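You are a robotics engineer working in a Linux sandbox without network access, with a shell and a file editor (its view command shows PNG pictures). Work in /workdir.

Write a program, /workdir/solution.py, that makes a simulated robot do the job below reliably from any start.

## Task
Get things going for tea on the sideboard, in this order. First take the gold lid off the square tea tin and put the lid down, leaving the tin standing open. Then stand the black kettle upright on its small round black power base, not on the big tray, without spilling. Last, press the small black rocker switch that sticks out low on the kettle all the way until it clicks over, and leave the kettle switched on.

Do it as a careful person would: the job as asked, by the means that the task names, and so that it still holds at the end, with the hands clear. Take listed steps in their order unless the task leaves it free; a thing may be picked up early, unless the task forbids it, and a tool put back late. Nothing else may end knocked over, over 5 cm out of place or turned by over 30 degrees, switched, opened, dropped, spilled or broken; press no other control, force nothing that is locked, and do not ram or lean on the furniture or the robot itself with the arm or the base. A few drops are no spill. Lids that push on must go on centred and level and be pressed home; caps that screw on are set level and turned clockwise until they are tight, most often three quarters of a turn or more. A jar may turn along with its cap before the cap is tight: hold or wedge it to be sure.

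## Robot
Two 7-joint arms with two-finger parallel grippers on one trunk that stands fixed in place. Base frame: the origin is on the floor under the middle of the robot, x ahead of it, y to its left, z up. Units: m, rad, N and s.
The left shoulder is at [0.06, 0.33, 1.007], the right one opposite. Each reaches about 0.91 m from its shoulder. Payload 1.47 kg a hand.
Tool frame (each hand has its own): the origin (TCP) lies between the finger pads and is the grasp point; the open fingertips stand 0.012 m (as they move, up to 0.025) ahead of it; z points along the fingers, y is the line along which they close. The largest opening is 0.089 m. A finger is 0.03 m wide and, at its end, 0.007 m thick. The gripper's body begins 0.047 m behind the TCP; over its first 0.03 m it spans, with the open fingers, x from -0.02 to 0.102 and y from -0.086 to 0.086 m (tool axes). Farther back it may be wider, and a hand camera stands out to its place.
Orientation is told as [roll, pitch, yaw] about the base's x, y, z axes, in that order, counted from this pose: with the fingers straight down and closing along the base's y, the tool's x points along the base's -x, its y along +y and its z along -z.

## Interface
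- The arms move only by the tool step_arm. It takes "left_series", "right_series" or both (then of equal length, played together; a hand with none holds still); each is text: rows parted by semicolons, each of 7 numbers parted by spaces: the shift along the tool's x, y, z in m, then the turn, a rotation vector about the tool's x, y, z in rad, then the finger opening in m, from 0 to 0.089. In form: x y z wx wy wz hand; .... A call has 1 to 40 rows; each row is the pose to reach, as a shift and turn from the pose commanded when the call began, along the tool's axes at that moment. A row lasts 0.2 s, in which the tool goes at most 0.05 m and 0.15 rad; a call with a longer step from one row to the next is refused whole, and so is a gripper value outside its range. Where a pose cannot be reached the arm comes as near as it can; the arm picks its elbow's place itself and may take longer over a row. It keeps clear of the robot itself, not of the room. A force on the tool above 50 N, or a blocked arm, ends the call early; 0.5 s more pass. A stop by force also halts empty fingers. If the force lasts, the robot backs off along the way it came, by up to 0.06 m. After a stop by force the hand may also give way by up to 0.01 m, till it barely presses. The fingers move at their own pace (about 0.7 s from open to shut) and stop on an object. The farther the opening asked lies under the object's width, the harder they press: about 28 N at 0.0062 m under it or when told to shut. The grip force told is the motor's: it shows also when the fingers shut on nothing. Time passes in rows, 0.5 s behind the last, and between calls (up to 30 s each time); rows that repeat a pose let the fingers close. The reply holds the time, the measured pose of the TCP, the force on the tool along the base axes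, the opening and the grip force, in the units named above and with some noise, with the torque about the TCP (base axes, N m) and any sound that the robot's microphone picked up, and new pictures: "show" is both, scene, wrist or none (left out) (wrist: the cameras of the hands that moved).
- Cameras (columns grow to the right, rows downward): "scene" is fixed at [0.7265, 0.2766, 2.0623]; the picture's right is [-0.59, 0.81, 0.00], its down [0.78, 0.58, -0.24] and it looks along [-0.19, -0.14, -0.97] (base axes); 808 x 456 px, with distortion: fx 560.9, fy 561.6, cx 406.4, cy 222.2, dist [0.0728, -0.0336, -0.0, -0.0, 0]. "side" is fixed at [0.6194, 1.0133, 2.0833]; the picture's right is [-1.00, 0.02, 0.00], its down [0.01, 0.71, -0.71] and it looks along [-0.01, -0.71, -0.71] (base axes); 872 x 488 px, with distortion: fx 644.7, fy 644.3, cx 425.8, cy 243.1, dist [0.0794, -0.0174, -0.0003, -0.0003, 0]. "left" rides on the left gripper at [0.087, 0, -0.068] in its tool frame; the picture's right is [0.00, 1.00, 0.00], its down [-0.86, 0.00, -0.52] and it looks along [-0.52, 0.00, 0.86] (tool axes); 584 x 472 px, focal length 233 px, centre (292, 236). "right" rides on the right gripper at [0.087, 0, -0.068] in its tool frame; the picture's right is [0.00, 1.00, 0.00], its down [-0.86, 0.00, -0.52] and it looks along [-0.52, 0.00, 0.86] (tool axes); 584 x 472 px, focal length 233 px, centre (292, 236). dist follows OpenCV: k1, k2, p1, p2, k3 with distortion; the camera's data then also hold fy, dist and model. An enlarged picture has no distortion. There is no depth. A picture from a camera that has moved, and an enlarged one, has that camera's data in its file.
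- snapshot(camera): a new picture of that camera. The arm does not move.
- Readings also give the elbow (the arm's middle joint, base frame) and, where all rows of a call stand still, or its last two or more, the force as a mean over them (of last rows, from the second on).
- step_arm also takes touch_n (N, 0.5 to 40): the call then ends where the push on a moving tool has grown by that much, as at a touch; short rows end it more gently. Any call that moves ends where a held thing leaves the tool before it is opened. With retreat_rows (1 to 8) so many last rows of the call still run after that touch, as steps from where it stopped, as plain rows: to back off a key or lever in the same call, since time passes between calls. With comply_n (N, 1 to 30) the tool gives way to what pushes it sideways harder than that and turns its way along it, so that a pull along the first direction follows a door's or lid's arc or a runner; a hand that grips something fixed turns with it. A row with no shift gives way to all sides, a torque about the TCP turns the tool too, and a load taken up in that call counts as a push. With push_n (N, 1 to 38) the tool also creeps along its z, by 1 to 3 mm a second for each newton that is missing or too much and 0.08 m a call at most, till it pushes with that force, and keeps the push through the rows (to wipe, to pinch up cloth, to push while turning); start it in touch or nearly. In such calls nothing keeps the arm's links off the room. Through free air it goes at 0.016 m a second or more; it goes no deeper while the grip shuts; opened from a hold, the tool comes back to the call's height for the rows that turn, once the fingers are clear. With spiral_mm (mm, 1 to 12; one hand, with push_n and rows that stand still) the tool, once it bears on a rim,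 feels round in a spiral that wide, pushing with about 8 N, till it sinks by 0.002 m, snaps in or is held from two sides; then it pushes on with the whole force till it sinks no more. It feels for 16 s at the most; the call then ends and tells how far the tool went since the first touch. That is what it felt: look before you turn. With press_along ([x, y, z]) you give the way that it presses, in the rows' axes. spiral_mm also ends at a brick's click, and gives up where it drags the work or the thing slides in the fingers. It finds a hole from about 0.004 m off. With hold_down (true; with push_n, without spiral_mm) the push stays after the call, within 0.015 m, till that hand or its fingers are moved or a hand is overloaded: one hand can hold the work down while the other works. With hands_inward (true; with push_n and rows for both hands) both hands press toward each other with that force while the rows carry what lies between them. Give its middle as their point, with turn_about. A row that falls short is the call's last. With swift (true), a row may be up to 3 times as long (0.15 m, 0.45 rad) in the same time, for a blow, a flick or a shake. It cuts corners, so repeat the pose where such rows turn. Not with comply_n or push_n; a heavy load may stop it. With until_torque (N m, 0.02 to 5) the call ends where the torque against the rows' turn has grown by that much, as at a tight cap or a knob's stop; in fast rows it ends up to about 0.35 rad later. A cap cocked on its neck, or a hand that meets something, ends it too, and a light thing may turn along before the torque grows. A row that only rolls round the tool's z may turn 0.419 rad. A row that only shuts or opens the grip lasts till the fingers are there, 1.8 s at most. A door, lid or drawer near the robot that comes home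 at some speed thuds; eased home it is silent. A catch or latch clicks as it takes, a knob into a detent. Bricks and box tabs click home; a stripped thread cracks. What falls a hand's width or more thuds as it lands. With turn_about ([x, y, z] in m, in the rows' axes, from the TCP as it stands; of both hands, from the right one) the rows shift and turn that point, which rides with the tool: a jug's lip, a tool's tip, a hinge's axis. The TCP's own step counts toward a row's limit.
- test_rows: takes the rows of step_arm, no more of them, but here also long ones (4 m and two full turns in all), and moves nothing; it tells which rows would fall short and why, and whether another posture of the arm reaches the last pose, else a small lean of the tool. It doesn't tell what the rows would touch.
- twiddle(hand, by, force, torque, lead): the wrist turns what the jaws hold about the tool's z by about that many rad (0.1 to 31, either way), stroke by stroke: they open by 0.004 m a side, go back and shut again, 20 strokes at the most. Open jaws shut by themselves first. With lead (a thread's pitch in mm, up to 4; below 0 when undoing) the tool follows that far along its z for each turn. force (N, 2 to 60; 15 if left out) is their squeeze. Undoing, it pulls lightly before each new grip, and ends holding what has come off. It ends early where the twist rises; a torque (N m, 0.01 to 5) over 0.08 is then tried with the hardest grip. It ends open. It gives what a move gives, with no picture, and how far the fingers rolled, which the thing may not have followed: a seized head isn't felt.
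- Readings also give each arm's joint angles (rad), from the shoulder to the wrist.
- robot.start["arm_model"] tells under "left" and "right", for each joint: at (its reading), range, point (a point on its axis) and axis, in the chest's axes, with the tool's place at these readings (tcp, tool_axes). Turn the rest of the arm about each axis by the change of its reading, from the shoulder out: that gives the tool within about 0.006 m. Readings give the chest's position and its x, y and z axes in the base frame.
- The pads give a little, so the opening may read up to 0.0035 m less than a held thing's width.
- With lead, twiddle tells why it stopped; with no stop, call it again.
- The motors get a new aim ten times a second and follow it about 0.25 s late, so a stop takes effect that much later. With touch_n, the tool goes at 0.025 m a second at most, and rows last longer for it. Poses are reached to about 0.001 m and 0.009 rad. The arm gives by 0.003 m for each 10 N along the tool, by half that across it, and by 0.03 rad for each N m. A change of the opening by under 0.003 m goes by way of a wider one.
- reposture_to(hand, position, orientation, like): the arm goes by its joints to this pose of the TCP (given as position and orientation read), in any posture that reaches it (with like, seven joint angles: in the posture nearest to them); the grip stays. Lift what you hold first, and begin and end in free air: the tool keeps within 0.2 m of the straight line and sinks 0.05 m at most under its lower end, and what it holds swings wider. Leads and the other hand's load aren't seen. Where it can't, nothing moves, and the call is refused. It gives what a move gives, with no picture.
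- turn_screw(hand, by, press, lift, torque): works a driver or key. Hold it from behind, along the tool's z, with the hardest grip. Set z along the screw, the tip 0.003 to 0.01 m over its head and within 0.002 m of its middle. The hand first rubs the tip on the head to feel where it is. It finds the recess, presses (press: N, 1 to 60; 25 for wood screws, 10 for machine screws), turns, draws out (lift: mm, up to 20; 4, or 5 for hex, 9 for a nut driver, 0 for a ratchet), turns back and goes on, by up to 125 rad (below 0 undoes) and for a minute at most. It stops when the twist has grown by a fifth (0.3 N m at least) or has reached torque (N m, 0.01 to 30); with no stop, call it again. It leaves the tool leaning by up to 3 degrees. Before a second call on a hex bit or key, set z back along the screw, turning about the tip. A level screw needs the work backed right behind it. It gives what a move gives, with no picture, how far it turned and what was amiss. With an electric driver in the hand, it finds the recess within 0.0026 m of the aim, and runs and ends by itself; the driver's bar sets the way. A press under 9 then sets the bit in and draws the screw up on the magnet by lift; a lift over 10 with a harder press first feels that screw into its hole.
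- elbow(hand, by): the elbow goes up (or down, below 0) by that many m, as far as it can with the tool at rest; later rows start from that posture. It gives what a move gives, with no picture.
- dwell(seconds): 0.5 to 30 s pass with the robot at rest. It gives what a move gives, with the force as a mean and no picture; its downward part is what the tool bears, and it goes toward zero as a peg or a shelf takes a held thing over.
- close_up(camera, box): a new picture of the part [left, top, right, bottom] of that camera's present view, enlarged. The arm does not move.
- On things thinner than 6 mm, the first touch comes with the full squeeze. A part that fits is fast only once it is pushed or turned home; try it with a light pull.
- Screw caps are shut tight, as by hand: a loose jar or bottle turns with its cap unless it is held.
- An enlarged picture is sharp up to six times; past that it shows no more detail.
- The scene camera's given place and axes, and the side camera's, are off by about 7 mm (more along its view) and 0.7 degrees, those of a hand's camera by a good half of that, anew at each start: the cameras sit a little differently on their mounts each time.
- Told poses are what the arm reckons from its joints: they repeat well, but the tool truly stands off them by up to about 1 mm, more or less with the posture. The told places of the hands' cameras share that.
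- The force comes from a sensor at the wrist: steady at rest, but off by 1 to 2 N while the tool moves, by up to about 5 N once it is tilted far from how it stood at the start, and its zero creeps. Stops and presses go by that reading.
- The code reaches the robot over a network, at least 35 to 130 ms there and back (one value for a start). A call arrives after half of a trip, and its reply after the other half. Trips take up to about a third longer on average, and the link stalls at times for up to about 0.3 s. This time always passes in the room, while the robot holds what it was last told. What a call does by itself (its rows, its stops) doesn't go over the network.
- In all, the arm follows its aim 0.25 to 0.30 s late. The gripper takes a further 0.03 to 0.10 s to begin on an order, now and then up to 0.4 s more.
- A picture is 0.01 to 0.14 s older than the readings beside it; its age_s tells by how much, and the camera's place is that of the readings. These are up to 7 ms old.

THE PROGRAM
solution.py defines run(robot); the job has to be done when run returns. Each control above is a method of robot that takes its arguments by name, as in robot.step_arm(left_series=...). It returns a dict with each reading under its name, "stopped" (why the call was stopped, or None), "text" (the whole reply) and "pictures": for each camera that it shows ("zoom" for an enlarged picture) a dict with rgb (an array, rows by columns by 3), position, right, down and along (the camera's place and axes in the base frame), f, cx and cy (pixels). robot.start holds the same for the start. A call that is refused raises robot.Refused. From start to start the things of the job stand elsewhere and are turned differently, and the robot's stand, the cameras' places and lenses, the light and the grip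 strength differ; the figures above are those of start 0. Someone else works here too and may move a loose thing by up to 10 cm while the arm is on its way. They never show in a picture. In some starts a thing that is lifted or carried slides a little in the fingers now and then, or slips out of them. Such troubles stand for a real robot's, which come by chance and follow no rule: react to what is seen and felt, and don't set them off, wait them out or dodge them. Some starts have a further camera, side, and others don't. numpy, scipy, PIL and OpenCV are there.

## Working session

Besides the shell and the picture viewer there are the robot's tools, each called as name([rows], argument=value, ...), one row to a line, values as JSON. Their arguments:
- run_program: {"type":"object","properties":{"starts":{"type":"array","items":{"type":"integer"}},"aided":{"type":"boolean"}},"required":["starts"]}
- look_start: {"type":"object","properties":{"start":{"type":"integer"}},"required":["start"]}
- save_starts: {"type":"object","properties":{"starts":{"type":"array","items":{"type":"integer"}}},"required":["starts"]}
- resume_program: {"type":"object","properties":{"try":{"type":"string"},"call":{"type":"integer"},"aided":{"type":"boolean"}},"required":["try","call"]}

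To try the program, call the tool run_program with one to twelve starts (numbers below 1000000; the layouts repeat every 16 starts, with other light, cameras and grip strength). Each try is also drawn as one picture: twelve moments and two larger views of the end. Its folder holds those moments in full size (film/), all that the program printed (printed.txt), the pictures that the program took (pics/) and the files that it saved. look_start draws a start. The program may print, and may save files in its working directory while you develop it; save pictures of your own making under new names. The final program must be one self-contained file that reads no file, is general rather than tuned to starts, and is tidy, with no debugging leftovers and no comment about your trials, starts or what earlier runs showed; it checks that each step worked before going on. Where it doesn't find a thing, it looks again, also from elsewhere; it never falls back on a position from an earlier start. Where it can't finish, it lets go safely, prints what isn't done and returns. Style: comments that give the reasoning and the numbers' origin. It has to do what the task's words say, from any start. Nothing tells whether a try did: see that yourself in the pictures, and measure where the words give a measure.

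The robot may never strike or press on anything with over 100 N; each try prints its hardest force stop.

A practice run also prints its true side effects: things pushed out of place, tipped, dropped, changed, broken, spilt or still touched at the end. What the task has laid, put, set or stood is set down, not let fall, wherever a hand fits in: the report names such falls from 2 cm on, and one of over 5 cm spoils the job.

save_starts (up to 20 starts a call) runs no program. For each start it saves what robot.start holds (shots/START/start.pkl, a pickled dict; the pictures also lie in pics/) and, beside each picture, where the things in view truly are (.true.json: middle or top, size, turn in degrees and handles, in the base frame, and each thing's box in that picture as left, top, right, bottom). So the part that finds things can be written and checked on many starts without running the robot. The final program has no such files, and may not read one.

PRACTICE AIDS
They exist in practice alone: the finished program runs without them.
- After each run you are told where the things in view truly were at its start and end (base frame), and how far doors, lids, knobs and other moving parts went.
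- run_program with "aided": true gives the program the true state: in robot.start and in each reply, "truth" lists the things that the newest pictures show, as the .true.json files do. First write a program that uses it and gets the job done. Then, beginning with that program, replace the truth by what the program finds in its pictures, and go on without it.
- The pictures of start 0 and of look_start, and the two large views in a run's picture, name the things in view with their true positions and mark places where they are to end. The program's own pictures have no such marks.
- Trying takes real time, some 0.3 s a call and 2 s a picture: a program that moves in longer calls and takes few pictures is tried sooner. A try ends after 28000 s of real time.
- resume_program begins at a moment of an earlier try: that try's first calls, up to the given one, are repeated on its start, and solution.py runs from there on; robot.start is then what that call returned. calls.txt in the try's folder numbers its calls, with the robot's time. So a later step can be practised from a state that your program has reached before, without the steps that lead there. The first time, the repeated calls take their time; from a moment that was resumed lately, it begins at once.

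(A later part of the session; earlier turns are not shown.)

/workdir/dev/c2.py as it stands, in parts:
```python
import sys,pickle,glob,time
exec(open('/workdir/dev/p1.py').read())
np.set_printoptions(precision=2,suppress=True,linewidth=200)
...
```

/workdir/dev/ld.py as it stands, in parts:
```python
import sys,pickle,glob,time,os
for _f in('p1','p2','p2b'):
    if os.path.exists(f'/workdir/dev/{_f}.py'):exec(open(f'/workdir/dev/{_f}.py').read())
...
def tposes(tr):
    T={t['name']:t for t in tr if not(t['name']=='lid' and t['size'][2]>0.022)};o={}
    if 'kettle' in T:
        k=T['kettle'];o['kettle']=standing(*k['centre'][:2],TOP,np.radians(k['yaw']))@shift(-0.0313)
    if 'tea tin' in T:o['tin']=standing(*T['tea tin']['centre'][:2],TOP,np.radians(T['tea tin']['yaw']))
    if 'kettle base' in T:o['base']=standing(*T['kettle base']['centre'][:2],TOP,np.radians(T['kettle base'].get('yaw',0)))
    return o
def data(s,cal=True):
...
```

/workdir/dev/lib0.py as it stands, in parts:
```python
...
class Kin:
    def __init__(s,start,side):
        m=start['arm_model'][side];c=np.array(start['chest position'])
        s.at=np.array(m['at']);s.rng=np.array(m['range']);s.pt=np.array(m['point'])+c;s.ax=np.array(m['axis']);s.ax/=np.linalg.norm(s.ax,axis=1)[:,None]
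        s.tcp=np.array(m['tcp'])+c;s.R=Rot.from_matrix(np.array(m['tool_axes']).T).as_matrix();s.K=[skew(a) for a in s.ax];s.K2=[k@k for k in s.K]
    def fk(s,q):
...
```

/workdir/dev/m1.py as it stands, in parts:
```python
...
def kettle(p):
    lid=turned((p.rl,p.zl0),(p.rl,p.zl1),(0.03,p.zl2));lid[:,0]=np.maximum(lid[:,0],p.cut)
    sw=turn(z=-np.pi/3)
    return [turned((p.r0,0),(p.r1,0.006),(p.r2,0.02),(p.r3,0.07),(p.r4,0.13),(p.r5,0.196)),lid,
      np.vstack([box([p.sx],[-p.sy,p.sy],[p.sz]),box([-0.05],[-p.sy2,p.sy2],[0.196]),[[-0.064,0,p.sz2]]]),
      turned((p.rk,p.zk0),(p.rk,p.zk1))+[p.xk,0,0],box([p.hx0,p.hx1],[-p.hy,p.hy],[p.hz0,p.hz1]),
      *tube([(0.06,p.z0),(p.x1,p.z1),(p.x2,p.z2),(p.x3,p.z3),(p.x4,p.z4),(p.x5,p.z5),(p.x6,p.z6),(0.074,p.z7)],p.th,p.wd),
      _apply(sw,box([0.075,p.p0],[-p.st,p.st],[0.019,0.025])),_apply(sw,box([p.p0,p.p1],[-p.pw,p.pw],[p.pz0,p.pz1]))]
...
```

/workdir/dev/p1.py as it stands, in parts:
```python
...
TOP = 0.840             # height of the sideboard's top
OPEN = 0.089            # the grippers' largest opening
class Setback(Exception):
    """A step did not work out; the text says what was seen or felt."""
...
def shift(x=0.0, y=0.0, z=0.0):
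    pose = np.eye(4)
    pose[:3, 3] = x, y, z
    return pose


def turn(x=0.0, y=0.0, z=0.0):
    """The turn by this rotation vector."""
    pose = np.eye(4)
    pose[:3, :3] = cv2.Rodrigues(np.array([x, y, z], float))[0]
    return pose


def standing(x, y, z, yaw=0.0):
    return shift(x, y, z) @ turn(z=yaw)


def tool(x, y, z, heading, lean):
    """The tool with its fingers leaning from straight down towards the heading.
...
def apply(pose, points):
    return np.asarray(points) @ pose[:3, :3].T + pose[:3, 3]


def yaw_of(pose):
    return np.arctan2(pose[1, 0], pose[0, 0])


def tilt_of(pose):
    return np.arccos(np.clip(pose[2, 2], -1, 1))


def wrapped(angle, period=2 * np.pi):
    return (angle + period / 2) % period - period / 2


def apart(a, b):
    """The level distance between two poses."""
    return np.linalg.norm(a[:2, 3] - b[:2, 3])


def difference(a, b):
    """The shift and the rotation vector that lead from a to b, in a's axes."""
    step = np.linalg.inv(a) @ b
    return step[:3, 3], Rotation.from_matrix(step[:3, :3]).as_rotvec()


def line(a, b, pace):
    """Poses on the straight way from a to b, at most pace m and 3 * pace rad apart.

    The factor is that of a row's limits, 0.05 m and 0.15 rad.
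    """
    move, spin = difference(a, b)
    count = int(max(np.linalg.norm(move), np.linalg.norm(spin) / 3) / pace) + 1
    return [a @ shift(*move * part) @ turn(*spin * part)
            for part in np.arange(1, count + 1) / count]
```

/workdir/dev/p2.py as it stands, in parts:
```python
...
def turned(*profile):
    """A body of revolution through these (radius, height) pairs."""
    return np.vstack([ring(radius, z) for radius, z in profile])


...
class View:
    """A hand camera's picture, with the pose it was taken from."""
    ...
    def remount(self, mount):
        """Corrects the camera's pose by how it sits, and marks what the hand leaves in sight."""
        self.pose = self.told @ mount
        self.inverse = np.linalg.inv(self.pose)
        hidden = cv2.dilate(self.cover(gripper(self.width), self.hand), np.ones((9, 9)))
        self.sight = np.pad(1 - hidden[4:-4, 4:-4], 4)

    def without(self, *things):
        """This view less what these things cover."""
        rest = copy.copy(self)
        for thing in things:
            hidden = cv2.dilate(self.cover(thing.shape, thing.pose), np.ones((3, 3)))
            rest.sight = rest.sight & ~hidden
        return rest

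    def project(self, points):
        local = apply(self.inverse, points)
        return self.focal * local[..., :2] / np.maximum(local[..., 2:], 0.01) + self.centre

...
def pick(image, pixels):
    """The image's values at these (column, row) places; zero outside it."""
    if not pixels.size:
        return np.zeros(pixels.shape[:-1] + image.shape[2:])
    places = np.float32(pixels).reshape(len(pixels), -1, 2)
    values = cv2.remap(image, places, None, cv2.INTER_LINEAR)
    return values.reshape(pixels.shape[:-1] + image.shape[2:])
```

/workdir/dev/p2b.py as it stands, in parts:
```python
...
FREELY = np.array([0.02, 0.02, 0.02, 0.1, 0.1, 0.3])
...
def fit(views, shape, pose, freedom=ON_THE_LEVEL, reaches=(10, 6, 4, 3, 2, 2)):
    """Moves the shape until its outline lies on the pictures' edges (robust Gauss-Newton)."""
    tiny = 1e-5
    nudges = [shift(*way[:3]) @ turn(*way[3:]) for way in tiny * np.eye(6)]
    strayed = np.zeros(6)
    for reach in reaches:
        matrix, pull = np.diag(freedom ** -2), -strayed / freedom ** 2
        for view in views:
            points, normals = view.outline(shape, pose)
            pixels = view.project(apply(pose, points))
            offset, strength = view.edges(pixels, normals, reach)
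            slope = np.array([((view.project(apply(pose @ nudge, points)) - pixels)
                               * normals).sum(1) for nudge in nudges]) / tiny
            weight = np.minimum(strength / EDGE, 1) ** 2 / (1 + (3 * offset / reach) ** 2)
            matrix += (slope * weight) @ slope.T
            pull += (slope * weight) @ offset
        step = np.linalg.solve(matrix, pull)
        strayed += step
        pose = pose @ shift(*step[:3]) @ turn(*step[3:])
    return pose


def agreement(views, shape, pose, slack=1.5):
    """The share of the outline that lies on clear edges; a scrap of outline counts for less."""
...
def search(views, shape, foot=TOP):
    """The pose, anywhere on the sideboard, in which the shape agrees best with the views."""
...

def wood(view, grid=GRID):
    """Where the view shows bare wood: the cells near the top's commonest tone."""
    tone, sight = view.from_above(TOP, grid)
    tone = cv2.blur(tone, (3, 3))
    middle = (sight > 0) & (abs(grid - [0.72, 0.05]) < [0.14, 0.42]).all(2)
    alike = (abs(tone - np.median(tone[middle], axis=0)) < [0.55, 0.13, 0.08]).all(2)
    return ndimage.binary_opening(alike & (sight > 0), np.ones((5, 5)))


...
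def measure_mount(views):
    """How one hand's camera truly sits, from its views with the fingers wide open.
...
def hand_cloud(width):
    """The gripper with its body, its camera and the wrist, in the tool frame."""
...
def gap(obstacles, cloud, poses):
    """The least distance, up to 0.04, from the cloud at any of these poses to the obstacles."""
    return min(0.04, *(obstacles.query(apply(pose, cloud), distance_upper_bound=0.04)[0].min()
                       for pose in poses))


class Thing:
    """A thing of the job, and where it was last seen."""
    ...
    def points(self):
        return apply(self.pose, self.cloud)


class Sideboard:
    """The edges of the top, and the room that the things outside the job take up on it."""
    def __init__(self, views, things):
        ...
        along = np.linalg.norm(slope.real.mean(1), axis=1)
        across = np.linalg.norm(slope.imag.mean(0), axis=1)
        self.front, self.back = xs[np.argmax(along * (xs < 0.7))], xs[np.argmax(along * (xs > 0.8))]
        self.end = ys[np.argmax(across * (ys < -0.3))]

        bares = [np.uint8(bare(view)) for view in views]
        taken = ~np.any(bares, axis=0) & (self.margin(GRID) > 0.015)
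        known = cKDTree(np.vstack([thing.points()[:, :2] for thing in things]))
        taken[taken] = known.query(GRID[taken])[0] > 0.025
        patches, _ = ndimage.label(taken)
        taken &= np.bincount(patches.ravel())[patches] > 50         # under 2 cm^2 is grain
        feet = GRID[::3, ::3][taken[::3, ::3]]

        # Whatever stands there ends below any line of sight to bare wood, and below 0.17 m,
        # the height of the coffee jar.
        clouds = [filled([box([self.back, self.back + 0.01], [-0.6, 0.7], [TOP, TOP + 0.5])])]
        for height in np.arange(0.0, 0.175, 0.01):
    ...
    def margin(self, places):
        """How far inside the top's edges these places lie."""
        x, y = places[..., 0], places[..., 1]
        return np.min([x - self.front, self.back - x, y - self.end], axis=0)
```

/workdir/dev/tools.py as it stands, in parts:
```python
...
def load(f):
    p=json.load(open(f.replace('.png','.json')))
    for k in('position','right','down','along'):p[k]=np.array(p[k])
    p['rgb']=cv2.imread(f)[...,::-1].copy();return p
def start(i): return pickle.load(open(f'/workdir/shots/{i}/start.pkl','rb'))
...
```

```bash
cd /workdir; sed -i 's/known.query(GRID\[taken\])\[0\] > 0.025/known.query(GRID[taken])[0] > 0.035          # nearer, they hide the top/' dev/p2b.py
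cat > dev/p3.py <<'EOF'


# ------------------------------------------------------------------------------- arms

# Hands travel above the kettle's knob (0.25 m on the base), with their fingertips (0.025)
# and the 0.05 by which a change of posture may sink.
CRUISE = TOP + 0.33
BRISK, CALM, GENTLE, CREEP = 0.04, 0.012, 0.004, 0.001      # paces, in m a row of 0.2 s


class Linkage:
    """An arm's kinematics, for choosing grips that it can reach before it moves."""

    def __init__(self, start, side):
        model, chest = start["arm_model"][side], np.array(start["chest position"])
        self.zero, self.axes = np.array(model["at"]), np.array(model["axis"])
        self.points = np.array(model["point"]) + chest
        self.tcp = shift(*np.array(model["tcp"]) + chest)
        self.tcp[:3, :3] = Rotation.from_matrix(np.array(model["tool_axes"]).T).as_matrix()
        # Plans leave some range for corrections, and keep the elbow (straight at 2.74) bent.
        self.limits = np.array(model["range"]).T + [[0.12], [-0.12]]
        self.limits[1, 3] = 2.45
        self.shoulder = self.points[0]

    def forward(self, angles):
        """The tool's pose, and each joint's place and axis."""
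        pose, places, axes = np.eye(4), [], []
        for point, axis, angle in zip(self.points, self.axes, angles - self.zero):
            places.append(apply(pose, point))
            axes.append(pose[:3, :3] @ axis)
            pose = pose @ turn(*axis * angle)
            pose[:3, 3] = places[-1] - pose[:3, :3] @ point
        return pose @ self.tcp, np.array(places), np.array(axes)

    def solve(self, goal, angles):
        """Damped least squares from these angles; the third is drawn to 0, for a high elbow."""
        for _ in range(30):
            pose, places, axes = self.forward(angles)
            spin = cv2.Rodrigues(goal[:3, :3] @ pose[:3, :3].T)[0].ravel()
            error = np.r_[(goal - pose)[:3, 3], 0.3 * spin, -0.03 * angles[2]]
            if np.linalg.norm(error[:6]) < 0.001:
                return angles
            slope = np.c_[np.cross(axes, pose[:3, 3] - places), 0.3 * axes, 0.03 * np.eye(7)[2]]
            step = np.linalg.solve(slope @ slope.T + 1e-4 * np.eye(7), slope @ error)
            angles = np.clip(angles + step / max(1, abs(step).max() / 0.4), *self.limits)
        return None

    def postures(self, way):
        """Joint angles at each of these poses, all in one posture of the arm; else none."""
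        # The wrist lies 0.25 behind the TCP, and gets no farther than 0.72 from the shoulder.
        if max(np.linalg.norm(apply(pose, [0, 0, -0.25]) - self.shoulder) for pose in way) > 0.74:
            return []
        x, y, _ = way[0][:3, 3] - self.shoulder
        wrists = (0, 1, 0), (0, 1, 2), (0, 1, -2), (1.5, 1, -1), (-1.5, 1, 1), (0, -1, 0)
        for wrist in wrists:
            chain = [np.array([np.arctan2(y, x), 0, 0, 1.5, *wrist])]
            for pose in way:
                chain.append(self.solve(pose, chain[-1]))
                if chain[-1] is None:
                    break
            else:
                return chain[1:]
        return []

    def skeleton(self, angles):
        """Points along the arm from the shoulder to the wrist."""
        places = self.forward(angles)[1][[0, 2, 3, 4]]
        return np.linspace(places[:-1], places[1:], 8).reshape(-1, 3)

    def above(self, pose):
        """The pose raised to cruising height, and drawn in since the reach is less up there."""
        rise = max(CRUISE - pose[2, 3], 0)
        inward = self.shoulder[:2] - pose[:2, 3]
        return shift(*0.5 * rise * inward, rise) @ pose


class Arm(Linkage):
    """One arm with its hand and camera, and their latest readings."""

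    def __init__(self, robot, side):
        super().__init__(robot.start, side)
        self.robot, self.side = robot, side
        self.opening, self.mount, self.heard = OPEN, None, ""
        self.read(robot.start)

    def read(self, reply):
        self.pose = shift(*reply[f"{self.side}_position"])
        spin = Rotation.from_euler("xyz", reply[f"{self.side}_orientation"])
        self.pose[:3, :3] = spin.as_matrix() @ np.diag([-1, 1, -1])
        self.load = -reply[f"{self.side}_wrist_force"][2]
        self.width = reply[f"{self.side}_gripper_width"]
        self.heard += str(reply.get("heard") or "")
        return reply

    def follow(self, poses, **options):
        """Plays the poses as rows; returns why that was stopped, if it was."""
        for first in range(0, len(poses), 40):
            rows = [" ".join(f"{value:.5f}" for value in [*move, *spin, self.opening])
                    for move, spin in (difference(self.pose, pose)
                                       for pose in poses[first:first + 40])]
            options[f"{self.side}_series"] = "; ".join(rows)
            stopped = self.read(self.robot.step_arm(**options))["stopped"]
            if stopped:
                return stopped
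        return None

    def move(self, *goals, pace=BRISK, **options):
        """Goes through the goals in straight lines, expecting to meet nothing."""
        stopped = self.follow(path([self.pose, *goals], pace), **options)
        if stopped:
            raise Setback(stopped)
        if np.linalg.norm(difference(self.pose, goals[-1])[0]) > 0.015:
            raise Setback(f"the {self.side} hand fell short of its goal")

    def feel_down(self, depth, force, pace=CREEP):
        """Sinks by up to depth; true if it met that force on the way."""
        return bool(self.follow(path([self.pose, shift(z=-depth) @ self.pose], pace), touch_n=force))

    def grip(self, opening):
        """Opens or shuts the fingers; returns the width at which they stop."""
        self.opening = opening
        self.follow([self.pose] * 3)
        return self.width

    def settle(self, seconds=0.5):
        """Rests; returns the downward force at the wrist, which is steady only then."""
        self.read(self.robot.dwell(seconds=seconds))
        return self.load

    def withdraw(self):
        """Draws the fingers out from what is between them and rises to cruising height."""
        if self.pose[2, 3] < CRUISE - 0.015:
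            sideways = self.pose[2, 2] > -0.75
            clear = self.pose @ shift(z=-0.09) if sideways else shift(z=0.07) @ self.pose
            self.follow(path([self.pose, clear], CALM) + path([clear, self.above(clear)], BRISK))

    def travel(self, *way):
        """Goes over everything to the first pose, in a posture that suits the whole way."""
        self.withdraw()
        entry = self.above(way[0])
        postures = self.postures([entry] + path([entry, *way], 0.1))
        if not postures:
            raise Setback(f"the {self.side} hand cannot reach {way[-1][:3, 3].round(2)}")
        spin = Rotation.from_matrix(entry[:3, :3] @ np.diag([-1, 1, -1]))
        self.read(self.robot.reposture_to(
            hand=self.side, position=entry[:3, 3].tolist(),
            orientation=spin.as_euler("xyz").tolist(), like=postures[0].tolist()))
        self.move(way[0])

    def look(self):
        reply = self.read(self.robot.snapshot(camera=self.side))
        view = View(reply["pictures"][self.side], self.pose, self.width)
        if self.mount is not None:
            view.remount(self.mount)
        return view
EOF
python3 - <<'EOF'
s=open('/workdir/dev/p1.py').read()
s=s[:s.index('def line(')]+'''def path(poses, pace):
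    """The straight way on from the first pose, in steps of at most pace m and 3 * pace rad.

    The factor is that of a row's limits, 0.05 m and 0.15 rad.
    """
    steps = []
    for a, b in zip(poses, poses[1:]):
        move, spin = difference(a, b)
        count = int(max(np.linalg.norm(move), np.linalg.norm(spin) / 3) / pace) + 1
        steps += [a @ shift(*move * part) @ turn(*spin * part)
                  for part in np.arange(1, count + 1) / count]
    return steps

'''
open('/workdir/dev/p1.py','w').write(s)
EOF
sed -i "s/for _f in('p1','p2','p2b')/for _f in('p1','p2','p2b','p3','p4')/" dev/ld.py
cat >> dev/ld.py <<'EOF'
import json
def layout(i):
    st=pickle.load(open(f'/workdir/shots/{i}/start.pkl','rb'));tr=[]
    for f in glob.glob(f'/workdir/shots/{i}/pics/*.true.json'):tr+=json.load(open(f))['things']
    return st,tposes(tr),{t['name']:t for t in tr}
EOF
cat > dev/t.py <<'EOF'
exec(open('/workdir/dev/ld.py').read())
for i in range(16):
    st,T,tr=layout(i);R=Linkage(st,'right');t0=time.time();o=[]
    for n,z in(('kettle',0),('base',0.016)):
        ok=[]
        for yaw in range(40,350,10):
            g=standing(*T[n][:2,3],TOP+z,np.radians(yaw))@tool(0.092,0,0.144,np.pi,0.5);h=shift(z=0.1)@g
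            q=R.postures([R.above(h),h,g])
            if q:ok.append((yaw,round(q[-1][6],1)))
        o.append('%s %s..%s (%d)'%(n,tuple(map(float,ok[0])),tuple(map(float,ok[-1])),len(ok)-(ok[-1][0]-ok[0][0])//10-1))
    print(i,'tin',T['tin'][:2,3],round(np.degrees(yaw_of(T['tin']))%90),'k',T['kettle'][:2,3],round(np.degrees(yaw_of(T['kettle']))%360),'b',T['base'][:2,3],*o,'%.1f'%(time.time()-t0))
print(R.axes[0],Linkage(st,'left').axes[0],list(tr))
EOF
timeout 300 python3 dev/t.py
```

```text
0 tin [0.79 0.21] 77 k [ 0.68 -0.  ] 278 b [ 0.79 -0.3 ] kettle (150.0, 1.5)..(270.0, -1.5) (0) base (130.0, 1.3)..(230.0, -1.3) (0) 0.2
1 tin [0.68 0.28] 44 k [0.66 0.02] 143 b [ 0.76 -0.31] kettle (150.0, 1.5)..(270.0, -1.5) (0) base (120.0, 1.5)..(240.0, -1.5) (0) 0.2
2 tin [0.64 0.29] 74 k [0.68 0.09] 257 b [ 0.79 -0.24] kettle (170.0, 1.2)..(260.0, -1.2) (0) base (140.0, 1.3)..(240.0, -1.3) (0) 0.3
3 tin [0.72 0.16] 25 k [ 0.7  -0.02] 191 b [ 0.85 -0.33] kettle (150.0, 1.4)..(260.0, -1.4) (0) base (150.0, 0.9)..(210.0, -0.9) (0) 0.4
4 tin [0.63 0.12] 2 k [ 0.66 -0.04] 182 b [ 0.78 -0.35] kettle (140.0, 1.6)..(270.0, -1.6) (0) base (130.0, 1.3)..(230.0, -1.3) (0) 0.5
5 tin [0.62 0.27] 32 k [0.66 0.08] 244 b [ 0.79 -0.24] kettle (160.0, 1.4)..(270.0, -1.4) (0) base (140.0, 1.3)..(240.0, -1.3) (0) 0.2
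6 tin [0.72 0.21] 65 k [ 0.71 -0.01] 249 b [ 0.79 -0.29] kettle (150.0, 1.4)..(260.0, -1.4) (0) base (130.0, 1.3)..(230.0, -1.3) (0) 0.3
7 tin [0.58 0.31] 59 k [ 0.67 -0.02] 108 b [ 0.76 -0.36] kettle (150.0, 1.5)..(270.0, -1.6) (0) base (120.0, 1.4)..(230.0, -1.4) (0) 0.3
8 tin [0.7  0.19] 61 k [ 0.67 -0.  ] 180 b [ 0.79 -0.29] kettle (150.0, 1.5)..(270.0, -1.5) (0) base (130.0, 1.3)..(230.0, -1.3) (0) 0.2
9 tin [0.65 0.26] 69 k [0.61 0.05] 285 b [ 0.79 -0.29] kettle (150.0, 1.6)..(280.0, -1.6) (0) base (130.0, 1.3)..(230.0, -1.3) (0) 0.2
10 tin [0.57 0.15] 26 k [ 0.67 -0.05] 180 b [ 0.84 -0.35] kettle (140.0, 1.6)..(270.0, -1.6) (0) base (140.0, 1.0)..(210.0, -0.9) (0) 0.2
11 tin [0.58 0.2 ] 8 k [0.62 0.02] 14 b [ 0.85 -0.31] kettle (140.0, 1.7)..(280.0, -1.7) (0) base (150.0, 0.9)..(220.0, -1.0) (0) 0.3
12 tin [0.58 0.21] 42 k [ 0.65 -0.  ] 355 b [ 0.79 -0.29] kettle (140.0, 1.7)..(270.0, -1.6) (0) base (130.0, 1.3)..(230.0, -1.3) (0) 0.2
13 tin [0.65 0.3 ] 21 k [0.64 0.02] 189 b [ 0.8  -0.33] kettle (150.0, 1.5)..(270.0, -1.5) (0) base (130.0, 1.3)..(230.0, -1.3) (0) 0.3
14 tin [0.76 0.28] 87 k [ 0.58 -0.11] 273 b [ 0.79 -0.24] kettle (110.0, 2.0)..(290.0, -2.0) (-3) base (140.0, 1.2)..(240.0, -1.3) (0) 0.7
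15 tin [0.61 0.19] 5 k [ 0.61 -0.11] 84 b [ 0.79 -0.31] kettle (120.0, 1.9)..(280.0, -1.9) (0) base (130.0, 1.3)..(230.0, -1.3) (0) 0.5
[0. 0. 1.] [ 0.  0. -1.] ['tea tin', 'kettle', 'kettle base', 'kettle switch', 'kettle lid', 'lid']
```

```bash
cd /workdir; python3 - <<'EOF'
s=open('/workdir/dev/p3.py').read()
a=s.index('    def postures(self, way):');b=s.index('    def skeleton(')
s=s[:a]+'''    def postures(self, way):
        """Joint angles for as many of these poses in a row as one posture of the arm gets to."""
        x, y, _ = way[0][:3, 3] - self.shoulder
        longest = []
        for wrist in (0, 1, 0), (0, 1, 2), (0, 1, -2), (1.5, 1, -1), (-1.5, 1, 1), (0, -1, 0):
            angles, chain = np.array([np.arctan2(y, x) * self.axes[0, 2], 0, 0, 1.5, *wrist]), []
            for pose in way:
                angles = self.solve(pose, angles)
                if angles is None:
                    break
                chain.append(angles)
            else:
                return chain
            longest = max(longest, chain, key=len)
        return longest

    def reaches(self, *way):
        """Whether the hand can come down to the first pose and go on through the others."""
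        return len(self.postures([self.above(way[0]), *way])) > len(way)

'''+s[b:]
s=s.replace('''        for _ in range(30):
            pose, places''','''        # The point 0.25 behind the TCP, by the wrist, gets no farther than 0.74 from the shoulder.
        if np.linalg.norm(apply(goal, [0, 0, -0.25]) - self.shoulder) > 0.74:
            return None
        for _ in range(30):
            pose, places''')
open('/workdir/dev/p3.py','w').write(s)
EOF
cat > dev/p4.py <<'EOF'


# ---------------------------------------------------------------------------- the job

FOUND = 0.56            # a thing agrees with its outline by about 0.8, anything else by under 0.5

# Lookouts (x, y, z, heading, lean) along the sideboard.  Their headings differ widely, so
# that a turned camera mount shows, and what one view hides the next one sees.
LOOKOUTS = {
    "left": [(0.50, 0.30, 1.17, 0.0, 1.1), (0.60, 0.08, 1.17, 0.7, 0.6),
             (0.66, 0.25, 1.20, 0.0, 0.45), (0.62, 0.45, 1.17, -0.9, 0.6)],
    "right": [(0.50, -0.25, 1.17, 0.0, 1.1), (0.59, -0.07, 1.17, -0.6, 0.6),
              (0.66, -0.20, 1.20, 0.0, 0.45), (0.62, -0.40, 1.17, 0.9, 0.6)]}
RESTS = {"left": tool(0.45, 0.45, 1.2, 0, 0.4), "right": tool(0.45, -0.35, 1.2, 0, 0.4)}

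# Grips, in the frame of the thing that is gripped.
TIN_TOP = 0.113         # from above, the fingertips then end at the lid's lower edge
TIN_HOLD = tool(-0.012, 0, 0.065, 0, 1.35)      # below the lid; palm and wrist stay clear
# The kettle's 1 N m is too much for a pinch.  So the fingers reach through the handle and
# shut under its top bar, while the palm bears on its bend.
WRAP = tool(0.092, 0, 0.144, np.pi, 0.5)
HANDLE_OPENING = 0.05
# A pinch on the top bar does for turning it: leaning either way along the bar and across.
PINCHES = [shift(0.098, 0, 0.181) @ turn(x=tilt) @ tool(0, 0, 0.011, heading, lean)
           for tilt in (0, 0.45, -0.45)
           for heading, lean in ((np.pi, 0.4), (np.pi, 0), (0, 0), (0, 0.45))]
# The lower corner of the shut fingertips, on the outer half of the paddle.
PRESS = SWITCH @ tool(0.1165, 0, 0.026, np.pi, 0.8) @ shift(0.013, 0, -0.024)


def raised(pose, height):
    return shift(z=height) @ pose


def tin_grip(tin, lean=0.0, heading=0.0):
    return tin @ tool(0, 0, TIN_TOP, heading, lean)


class Job:
    """The three steps, and what is known of the sideboard."""

    def __init__(self, robot):
        self.left, self.right = Arm(robot, "left"), Arm(robot, "right")
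        self.tin, self.lid = Thing("tin", SHUT_TIN), Thing("lid", LID)
        self.kettle, self.base = Thing("kettle", KETTLE), Thing("base", BASE)
        self.wide_hand, self.narrow_hand = hand_cloud(OPEN), hand_cloud(HANDLE_OPENING)
        self.board = None

    # -------------------------------------------------------------------- looking

    def things(self, *but):
        """The things whose places are known, but for these."""
        return [thing for thing in (self.tin, self.lid, self.kettle, self.base)
                if thing.pose is not None and thing not in but]

    def obstacles(self, *but):
        return cKDTree(np.vstack([self.board.clutter]
                                 + [thing.points() for thing in self.things(*but)]))

    def locate(self, thing, views, foot=TOP):
        """Finds a thing anew, wherever it now stands."""
        poses = [search(views, thing.shape, foot)]
        if thing.pose is not None:
            poses.append(fit(views, thing.shape, standing(*thing.pose[:2, 3], foot,
                                                          yaw_of(thing.pose))))
        pose = max(poses, key=lambda pose: agreement(views, thing.shape, pose))
        if agreement(views, thing.shape, pose) < FOUND:
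            raise Setback(f"the {thing.name} is not in sight")
        thing.pose = pose

    def survey(self, attempt):
        """Looks the whole sideboard over; each further attempt looks from other places."""
        aside = shift(-0.03 * (attempt % 3), 0.04 * (attempt % 2))
        views = []
        for arm in self.left, self.right:
            arm.grip(OPEN)
            own = []
            for lookout in LOOKOUTS[arm.side]:
                arm.travel(aside @ tool(*lookout))
                arm.settle()
                own.append(arm.look())
            if arm.mount is None:
                arm.mount = measure_mount(own)
                for view in own:
                    view.remount(arm.mount)
            views += own
        self.locate(self.kettle, views)
        past_kettle = [view.without(self.kettle) for view in views]
        self.locate(self.tin, past_kettle)
        self.locate(self.base, past_kettle)
        self.board = Sideboard(views, self.things())

    def come_over(self, arm, thing, grip, height, *onward):
        """Hovers over a planned grip and looks again; returns the grip, set right."""
        before = thing.pose
        arm.travel(raised(grip, height), grip, *onward)
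        arm.settle()
        self.locate(thing, [arm.look()], before[2, 3])
        if thing is not self.kettle:
            spin = yaw_of(thing.pose) - yaw_of(before)
            thing.pose = thing.pose @ turn(z=wrapped(spin, np.pi / 2) - spin)
        if apart(thing.pose, before) > 0.01 or abs(difference(before, thing.pose)[1][2]) > 0.1:
            raise Setback(f"the {thing.name} has been moved")
        return thing.pose @ np.linalg.inv(before) @ grip

    # -------------------------------------------------------------------- the tin

    def plan_opening(self):
        """Where both hands get at the tin, and the left hand's grip for taking it there.

        The lid holds with twice the tin's weight, so the right hand has to hold the tin,
        square to a side of it.  The tin is shifted and turned as little as allows that.
        """
        tin, obstacles = self.tin.pose, self.obstacles(self.tin)
        steps = np.arange(-0.14, 0.141, 0.02)
        headings = np.r_[yaw_of(tin) % (np.pi / 2), np.radians(range(0, 70, 8))]
        options = sorted(itertools.product(steps, steps, headings), key=lambda option: np.hypot(
            np.hypot(*option[:2]), 0.1 * wrapped(option[2] - yaw_of(tin), np.pi / 2)))
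        for x, y, heading in options:
            work = standing(tin[0, 3] + x, tin[1, 3] + y, TOP, heading)
            home = standing(*tin[:3, 3], heading - wrapped(heading - yaw_of(tin), np.pi / 2))
            if self.board.margin(work[:3, 3]) < 0.055 or not self.fits_both_hands(work, obstacles):
                continue
            room = min(0.015, gap(obstacles, self.tin.cloud, [home]) - 0.002)
            if gap(obstacles, self.tin.cloud, path([home, work], 0.015)) < room:
                continue
            for lean, quarter in itertools.product((0, 0.45, 0.7), (0, -np.pi / 2)):
                way = [tin_grip(pose, lean, quarter) for pose in (raised(home, 0.06), home, work)]
                if gap(obstacles, self.wide_hand, way) > 0.008 and self.left.reaches(*way):
                    return work, way[1], way[2]
        raise Setback("there is no room for both hands at the tin")

    def fits_both_hands(self, tin, obstacles):
        hold = tin @ TIN_HOLD
        before = hold @ shift(z=-0.09)
        upper = self.left.postures([raised(tin_grip(tin), 0.07), tin_grip(tin)])
        way = path([self.right.above(before), before, hold], 0.07)
        if len(upper) < 2 or gap(obstacles, self.wide_hand, [tin_grip(tin)] + way) < 0.015:
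            return False
        lower = self.right.postures(way)
        # The robot keeps its arms' middle lines 0.2 m apart.
        other = cKDTree(self.left.skeleton(upper[1]))
        return len(lower) == len(way) and all(
            other.query(self.right.skeleton(angles))[0].min() > 0.23 for angles in lower)

    def grip_lid(self, grip):
        grip = self.come_over(self.left, self.tin, grip, 0.06)
        self.left.move(raised(grip, 0.025), pace=CALM)
        self.left.move(grip, pace=GENTLE, touch_n=5)
        if not 0.077 < self.left.grip(0) < 0.086:
            raise Setback(f"the fingers shut to {self.left.width:.3f} m, not on the lid")

    def shift_tin(self, work, grip):
        """Carries the tin by its lid, just 4 mm up in case the lid comes off."""
        left = self.left
        if apart(left.pose, grip) > 0.005 or abs(difference(left.pose, grip)[1]).max() > 0.05:
            left.move(raised(left.pose, 0.004), pace=GENTLE)
            left.move(raised(grip, 0.004), pace=CALM)
            left.move(grip, pace=CREEP)
        self.tin.pose = left.pose @ np.linalg.inv(grip) @ work
        self.tin.pose = standing(*self.tin.pose[:2, 3], TOP, yaw_of(self.tin.pose))

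    def plan_lid_place(self, tin):
        """The nearest bare place for the lid that is out of the kettle's way."""
        obstacles = cKDTree(np.vstack([self.obstacles(self.tin, self.lid).data,
                                       apply(tin, self.tin.cloud)]))
        places = GRID[::5, ::5].reshape(-1, 2)
        places = places[self.board.margin(places) > 0.06]
        room = obstacles.query(np.c_[places, np.full(len(places), TOP)])[0]
        # A turning kettle sweeps 0.14 m round, and the lid's corners are 0.05 m out.
        crowding = np.maximum(0.23 - np.linalg.norm(places - self.kettle.pose[:2, 3], axis=1), 0)
        cost = (np.linalg.norm(places - tin[:2, 3], axis=1) + 10 * crowding
                + 3 * np.maximum(0.085 - room, 0) + (places[:, 1] < self.kettle.pose[1, 3]))
        for x, y in places[room > 0.062][np.argsort(cost[room > 0.062])]:
            for spin in 0, -0.5, 0.5, -1, -1.5:
                lid = standing(x, y, TOP, yaw_of(tin) + spin)
                down = tin_grip(raised(lid, -LID_SEAT))
                way = path([raised(tin_grip(tin), 0.04), raised(down, LID_SEAT + 0.04), down], 0.04)
                if gap(obstacles, self.wide_hand, way) > 0.012 and self.left.reaches(*way):
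                    return lid
        raise Setback("there is no bare place for the lid")

    def open_tin(self):
        left, right = self.left, self.right
        work, grip, grip_at_work = self.plan_opening()
        lid = self.plan_lid_place(work)
        self.grip_lid(grip)
        self.shift_tin(work, grip_at_work)
        if not np.allclose(grip_at_work, tin_grip(work)):
            # Only an upright hand leaves room for the other one's camera.
            left.grip(OPEN)
            self.grip_lid(tin_grip(self.tin.pose))

        hold = standing(*left.pose[:2, 3], TOP, yaw_of(left.pose)) @ TIN_HOLD
        right.travel(hold @ shift(z=-0.09), hold)
        right.move(hold, pace=GENTLE, touch_n=6)
        if not 0.068 < right.grip(0) < 0.078:
            raise Setback(f"the fingers shut to {right.width:.3f} m, not on the tin")
        left.move(raised(left.pose, 0.04), pace=GENTLE)
        right.grip(OPEN)
        right.withdraw()
        right.move(shift(y=-0.15) @ right.pose)

        down = tin_grip(raised(lid, -LID_SEAT))
        left.move(raised(down, LID_SEAT + 0.04), raised(down, 0.02), pace=2 * CALM)
        if not left.feel_down(0.03, 3, 2 * CREEP) or abs(left.pose[2, 3] - down[2, 3]) > 0.008:
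            raise Setback("the lid did not come down on the sideboard")
        left.grip(OPEN)
        self.lid.pose = lid
        left.withdraw()
        self.check_tin()

    def check_tin(self):
        """Looks down on tin and lid: the one stands without gold on top, the other lies flat."""
        x, y = (self.tin.pose + self.lid.pose)[:2, 3] / 2
        self.left.travel(tool(x - 0.06, y, CRUISE, 0, 0.55))
        view = self.left.look()
        self.locate(self.tin, [view.without(self.kettle)])
        if golden(view, raised(self.tin.pose, TIN_TOP)):
            raise Setback("the lid is still on the tin")
        self.locate(self.lid, [view.without(self.kettle, self.tin)])
        if not golden(view, raised(self.lid.pose, TIN_TOP - LID_SEAT)):
            raise Setback("the lid is not where it was put")

    # ----------------------------------------------------------------- the kettle

    def plan_carry(self):
        """The kettle's poses on the roomiest way to over its base; none if it is out of reach."""
        start, base = self.kettle.pose, self.base.pose
        if not self.right.reaches(raised(start @ WRAP, 0.1), start @ WRAP):
            return None
        obstacles, plans = self.obstacles(self.kettle, self.base), []
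        # With the handle at about 210 degrees, both it and the switch face the robot.
        for rank, (yaw, bulge) in enumerate(itertools.product((210, 195, 180, 225), (0, 0.05))):
            way = []
            spin = wrapped(np.radians(yaw) - yaw_of(start))
            for part in np.linspace(0, 1, 12):
                x, y = start[:2, 3] + part * (base - start)[:2, 3]
                pose = standing(x - bulge * np.sin(part * np.pi), y, TOP, yaw_of(start) + part * spin)
                # Low, so that nothing is spilt should it slip, and higher only over the rim.
                way.append(raised(pose, np.interp(apart(pose, base), [0.2, 0.24], [0.035, 0.016])))
            grips = [pose @ WRAP for pose in way]
            if self.right.reaches(*grips[::2], grips[-1], raised(grips[-1], 0.06)):
                room = min(gap(obstacles, self.kettle.cloud, way[1:]),
                           gap(obstacles, self.narrow_hand, grips))
                plans.append((min(room, 0.03) - 0.0005 * rank, way))
        return max(plans, key=lambda plan: plan[0])[1] if plans else None

    def plan_turn(self):
        """The hand, pinch and angle that bring the handle nearest to facing the right shoulder."""
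        start, obstacles = self.kettle.pose, self.obstacles(self.kettle)
        x, y, _ = self.right.shoulder - start[:3, 3]
        room = min(0.008, gap(obstacles, self.kettle.cloud, [start]) - 0.002)
        plans = []
        for sense in 1, -1:
            needed = sense * (np.arctan2(y, x) - yaw_of(start)) % (2 * np.pi) - 0.3
            angles = list(itertools.takewhile(
                lambda angle: gap(obstacles, self.kettle.cloud, [start @ turn(z=angle)]) > room,
                sense * np.arange(0, needed, 0.15)))
            for arm, (rank, pinch) in itertools.product((self.right, self.left), enumerate(PINCHES)):
                hover = raised(start @ pinch, 0.08)
                grips = [start @ turn(z=angle) @ pinch for angle in angles]
                count = len(arm.postures([arm.above(hover), hover] + grips)) - 2
                if count > 1 and gap(obstacles, self.narrow_hand, grips[:count]) > 0.012:
                    angle = angles[count - 1]
                    plans.append((needed - 0.7 * abs(angle) + 0.003 * rank, arm, pinch, angle))
        if not plans:
            raise Setback("neither hand gets at the kettle's handle")
        return min(plans, key=lambda plan: plan[0])[1:]

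    def turn_kettle(self):
        """Turns the kettle on the spot by its handle."""
        arm, pinch, angle = self.plan_turn()
        for hand in self.left, self.right:
            hand.travel(RESTS[hand.side])
        arm.grip(HANDLE_OPENING)
        grip = self.kettle.pose @ pinch
        last = self.kettle.pose @ turn(z=angle) @ pinch
        grip = self.come_over(arm, self.kettle, grip, 0.08, last)
        arm.move(grip @ shift(z=-0.045), pace=CALM)
        arm.move(grip, pace=GENTLE, touch_n=6)
        if not 0.016 < arm.grip(0) < 0.028:
            raise Setback(f"the fingers shut to {arm.width:.3f} m, not on the handle")
        arc = path([self.kettle.pose, self.kettle.pose @ turn(z=angle)], CALM)
        arm.move(*[pose @ pinch for pose in arc])
        arm.grip(HANDLE_OPENING)
        self.kettle.pose = arc[-1]
        arm.move(arm.pose @ shift(z=-0.045), pace=CALM)
        arm.travel(RESTS[arm.side])
        self.locate(self.kettle, [self.look_down_on(self.kettle.pose)])

    def look_down_on(self, pose):
        """A view from the right hand, which comes from its shoulder's side."""
        x, y, _ = pose[:3, 3] - self.right.shoulder
        spot = standing(*pose[:2, 3], CRUISE, np.arctan2(y, x))
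        self.right.travel(spot @ tool(-0.12, 0, 0, 0, 0.7))
        self.right.settle()
        return self.right.look()

    def watch(self, pose):
        """Has the left hand look at a place from the side, clear of the right hand."""
        x, y = pose[:2, 3]
        spot = np.array([min(x, 0.62), y + 0.3])
        heading = np.arctan2(y - spot[1], x - spot[0])
        self.left.travel(tool(*spot, CRUISE, heading, 1.15))

    def kettle_in_hand(self, held):
        """Measures from both hands how the kettle hangs; returns its pose in the tool frame."""
        self.right.settle(1.0)
        views = [self.left.look(), self.right.look()]
        # It gives by nodding about the line between the fingertips.
        guesses = [self.right.pose @ turn(y=nod) @ held for nod in np.arange(-0.12, 0.121, 0.04)]
        pose = max((fit(views, KETTLE, guess, FREELY, (16, 10, 6, 4, 3, 2, 2)) for guess in guesses),
                   key=lambda pose: agreement(views, KETTLE, pose))
        if agreement(views, KETTLE, pose) < 0.4:
            raise Setback("the kettle does not hang in the hand as it should")
        self.kettle.pose = pose
        return np.linalg.inv(self.right.pose) @ pose, views

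    def seat_kettle(self):
        right = self.right
        for _ in range(4):
            way = self.plan_carry()
            if way:
                break
            self.turn_kettle()
        else:
            raise Setback("the handle does not come within reach")

        self.watch(self.kettle.pose)
        right.grip(HANDLE_OPENING)
        grip = self.come_over(right, self.kettle, self.kettle.pose @ WRAP, 0.1, way[-1] @ WRAP)
        right.move(raised(grip, 0.075), pace=CALM)
        right.move(raised(grip, 0.012), pace=GENTLE, touch_n=6)
        empty = right.load
        if not right.feel_down(0.02, 3):
            raise Setback("the palm did not meet the handle")
        right.move(raised(right.pose, 0.001))
        if not 0.008 < right.grip(0) < 0.019:
            raise Setback(f"the fingers shut to {right.width:.3f} m, not round the handle")

        held = np.linalg.inv(right.pose) @ self.kettle.pose
        # The grip gives by about 0.09 rad under the load; the wrist turns up by as much.
        right.move(raised(right.pose, 0.025) @ turn(y=0.09), pace=GENTLE)
        held, _ = self.kettle_in_hand(turn(y=-0.09) @ held)
        if right.load - empty < 8:
            raise Setback("the kettle's weight is not on the hand")
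        right.move(*[pose @ np.linalg.inv(held) for pose in way], pace=CALM)

        self.watch(self.base.pose)
        for _ in range(4):
            held, views = self.kettle_in_hand(held)
            self.locate(self.base, [view.without(self.kettle) for view in views])
            over = standing(*self.base.pose[:2, 3], TOP + 0.032, yaw_of(way[-1]))
            near = apart(self.kettle.pose, over) < 0.006 and tilt_of(self.kettle.pose) < 0.03
            right.move(over @ np.linalg.inv(held), pace=GENTLE)
            if near:
                break
        else:
            raise Setback("the kettle does not stay over its base")
        if not right.feel_down(0.03, 9):
            raise Setback("the kettle did not meet its base")
        self.kettle.pose = right.pose @ held
        right.grip(HANDLE_OPENING)
        right.move(raised(right.pose, 0.09), pace=CALM)
        self.check_seat()

    def check_seat(self):
        """Sees from both hands that the kettle stands upright, down in the base's recess."""
        self.right.settle()
        views = [self.left.look(), self.right.look()]
        self.locate(self.kettle, views, TOP + BASE_FLOOR)
        self.locate(self.base, [view.without(self.kettle) for view in views])
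        pose = self.kettle.pose = fit(views, KETTLE, self.kettle.pose, FREELY)
        # With its edge on the rim it would lean by 0.045 rad and be 0.008 m off centre.
        if tilt_of(pose) > 0.03 or apart(pose, self.base.pose) > 0.008:
            raise Setback(f"the kettle leans by {tilt_of(pose):.2f} rad, "
                          f"{apart(pose, self.base.pose):.3f} m off the base's middle")

    # ----------------------------------------------------------------- the switch

    def switch_on(self):
        right = self.right
        self.left.travel(RESTS["left"])
        press = self.kettle.pose @ PRESS
        before = raised(press, 0.03) @ shift(z=-0.08)
        right.withdraw()
        right.grip(0)
        right.travel(before, press)
        right.move(raised(press, 0.03), pace=CALM)
        right.move(raised(press, 0.008), pace=GENTLE, touch_n=5)
        right.heard = ""
        right.feel_down(0.028, 6)
        right.move(raised(press, 0.03), before, pace=CALM)
        right.look()
        # It clicks once as it goes over, and again if it springs back.
        if right.heard.count("click") != 1:
            raise Setback(f"the switch clicked {right.heard.count('click')} times")
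        right.travel(RESTS["right"])

    def let_go(self):
        """Sets down what is held, and takes both hands out of the way."""
        for arm in self.right, self.left:
            if arm.opening == 0 and arm.width > 0.005:
                arm.feel_down(0.15, 4, 2 * CREEP)
            arm.grip(OPEN if arm.width > 0.055 else HANDLE_OPENING)
            arm.travel(RESTS[arm.side])


def run(robot):
    job = Job(robot)
    steps = [("open the tea tin", job.open_tin),
             ("stand the kettle on its base", job.seat_kettle),
             ("switch the kettle on", job.switch_on)]
    for attempt in range(2):
        try:
            job.survey(attempt)
            while steps:
                steps[0][1]()
                print("Done:", steps.pop(0)[0])
            return
        except (Setback, robot.Refused) as trouble:
            print(f"Trying to {steps[0][0]}: {trouble}")
            job.let_go()
    print("Not done:", "; ".join(name for name, _ in steps))
EOF
python3 - <<'EOF'
s=open('/workdir/dev/p2b.py').read()
s=s.replace('''def wood(view, grid=GRID):''','''def golden(view, pose):
    """Whether a lid's top shows at this pose: far yellower than wood, or white with glare."""
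    pixels = view.project(apply(pose, turned((0.008, 0), (0.016, 0), (0.024, 0), (0.03, 0))))
    tone = pick(view.tone, pixels)
    return np.mean((tone[:, 2] > 0.9) | (tone[:, 0] > np.log(220))) > 0.7


def wood(view, grid=GRID):''')
open('/workdir/dev/p2b.py','w').write(s)
EOF
cat > dev/plan.py <<'EOF'
exec(open('/workdir/dev/ld.py').read())
from types import SimpleNamespace as NS
V,T=data('11');th=[Thing(n,S) for n,S in(('tin',SHUT_TIN),('kettle',KETTLE),('base',BASE))]
for t in th:t.pose=T[t.name]
B0=Sideboard([v for v in V if v.name=='survey'],th)
def fake(i):
    st,T,tr=layout(i);J=Job(NS(start=st));B=copy.copy(B0)
    d=[0.05*(i==0),0.05*(i in(1,2,5,14)),0];B.clutter=B0.clutter+d;B.front+=d[0];B.back+=d[0];B.end+=d[1];J.board=B
    for n in T:getattr(J,n).pose=T[n]
    return J
deg=lambda a:round(float(np.degrees(a)))
def plan(J,i):
    t0=time.time()
    try:
        w,g,g2=J.plan_opening();print(i,'work',(w-J.tin.pose)[:2,3],'head',deg(yaw_of(w)),'spin',deg(wrapped(yaw_of(w)-yaw_of(J.tin.pose),np.pi/2)),'regrip',not np.allclose(g2,tin_grip(w)),'%.1fs'%(time.time()-t0),end=' ')
        l=J.plan_lid_place(w);J.tin.pose=w;J.lid.pose=l;print('lid',l[:2,3],deg(yaw_of(l)-yaw_of(w)),'%.2f'%apart(l,J.kettle.pose),end=' ')
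        for k in range(4):
            way=J.plan_carry()
            if way:print('carry',deg(yaw_of(way[0]))%360,deg(yaw_of(way[-1]))%360,'%.3f'%gap(J.obstacles(J.kettle,J.base),J.kettle.cloud,way[1:]),end=' ');break
            arm,p,a=J.plan_turn();print('turn',arm.side,[k for k,q in enumerate(PINCHES) if q is p],deg(a),end=' ');J.kettle.pose=J.kettle.pose@turn(z=a*0.9)
    except Setback as e:print('SETBACK',e,end=' ')
    print('%.1fs'%(time.time()-t0),flush=True)
if __name__=='__main__':
    for i in range(16):plan(fake(i),i)
EOF
timeout 550 python3 dev/plan.py
```

```text
0 work [-0.08  0.  ] head 16 spin 29 regrip True 2.9s SETBACK there is no bare place for the lid 27.5s
1 work [0. 0.] head 24 spin -20 regrip False 0.3s lid [0.58 0.33] -86 0.32 turn left [0] 43 carry 182 210 0.040 4.1s
2 work [-0.02  0.02] head 56 spin -18 regrip False 0.8s lid [0.74 0.27] -29 0.19 carry 257 210 0.040 3.3s
3 work [-0.02  0.02] head 16 spin -9 regrip True 0.9s lid [0.6  0.27] 0 0.30 carry 191 210 0.036 1.7s
4 work [0. 0.] head 2 spin 0 regrip False 0.0s lid [0.6  0.24] -29 0.29 carry 182 210 0.040 0.9s
5 work [0. 0.] head 24 spin -8 regrip False 0.1s lid [0.74 0.28] 0 0.21 carry 244 210 0.040 1.4s
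6 work [0.   0.02] head 40 spin -25 regrip True 1.5s lid [0.59 0.21] 0 0.25 carry 249 210 0.040 2.4s
7 work [0. 0.] head 59 spin 0 regrip False 0.0s lid [0.68 0.24] -86 0.26 turn left [0] 77 carry 178 210 0.040 2.6s
8 work [-0.02  0.04] head 32 spin -29 regrip True 4.8s SETBACK there is no bare place for the lid 46.9s
9 work [0. 0.] head 16 spin 37 regrip False 1.6s SETBACK there is no bare place for the lid 38.9s
10 work [0. 0.] head 26 spin 0 regrip False 0.0s lid [0.68 0.21] 0 0.26 carry 180 210 0.040 0.6s
11 work [0. 0.] head 8 spin 0 regrip False 0.0s lid [0.69 0.24] 0 0.23 turn left [3] -138 carry 250 210 0.040 1.7s
12 work [0. 0.] head 42 spin 0 regrip False 0.0s lid [0.71 0.22] -29 0.23 turn right [7] -120 carry 247 210 0.040 1.3s
13 work [0. 0.] head 21 spin 0 regrip False 0.0s lid [0.73 0.22] -86 0.22 carry 189 210 0.040 1.4s
14 work [-0.04  0.  ] head 24 spin 27 regrip True 2.2s lid [0.59 0.26] 29 0.37 carry 273 210 0.040 3.2s
15 work [0. 0.] head 5 spin 0 regrip False 0.1s lid [0.73 0.2 ] 29 0.33 turn right [3] 95 carry 169 210 0.040 2.5s
```

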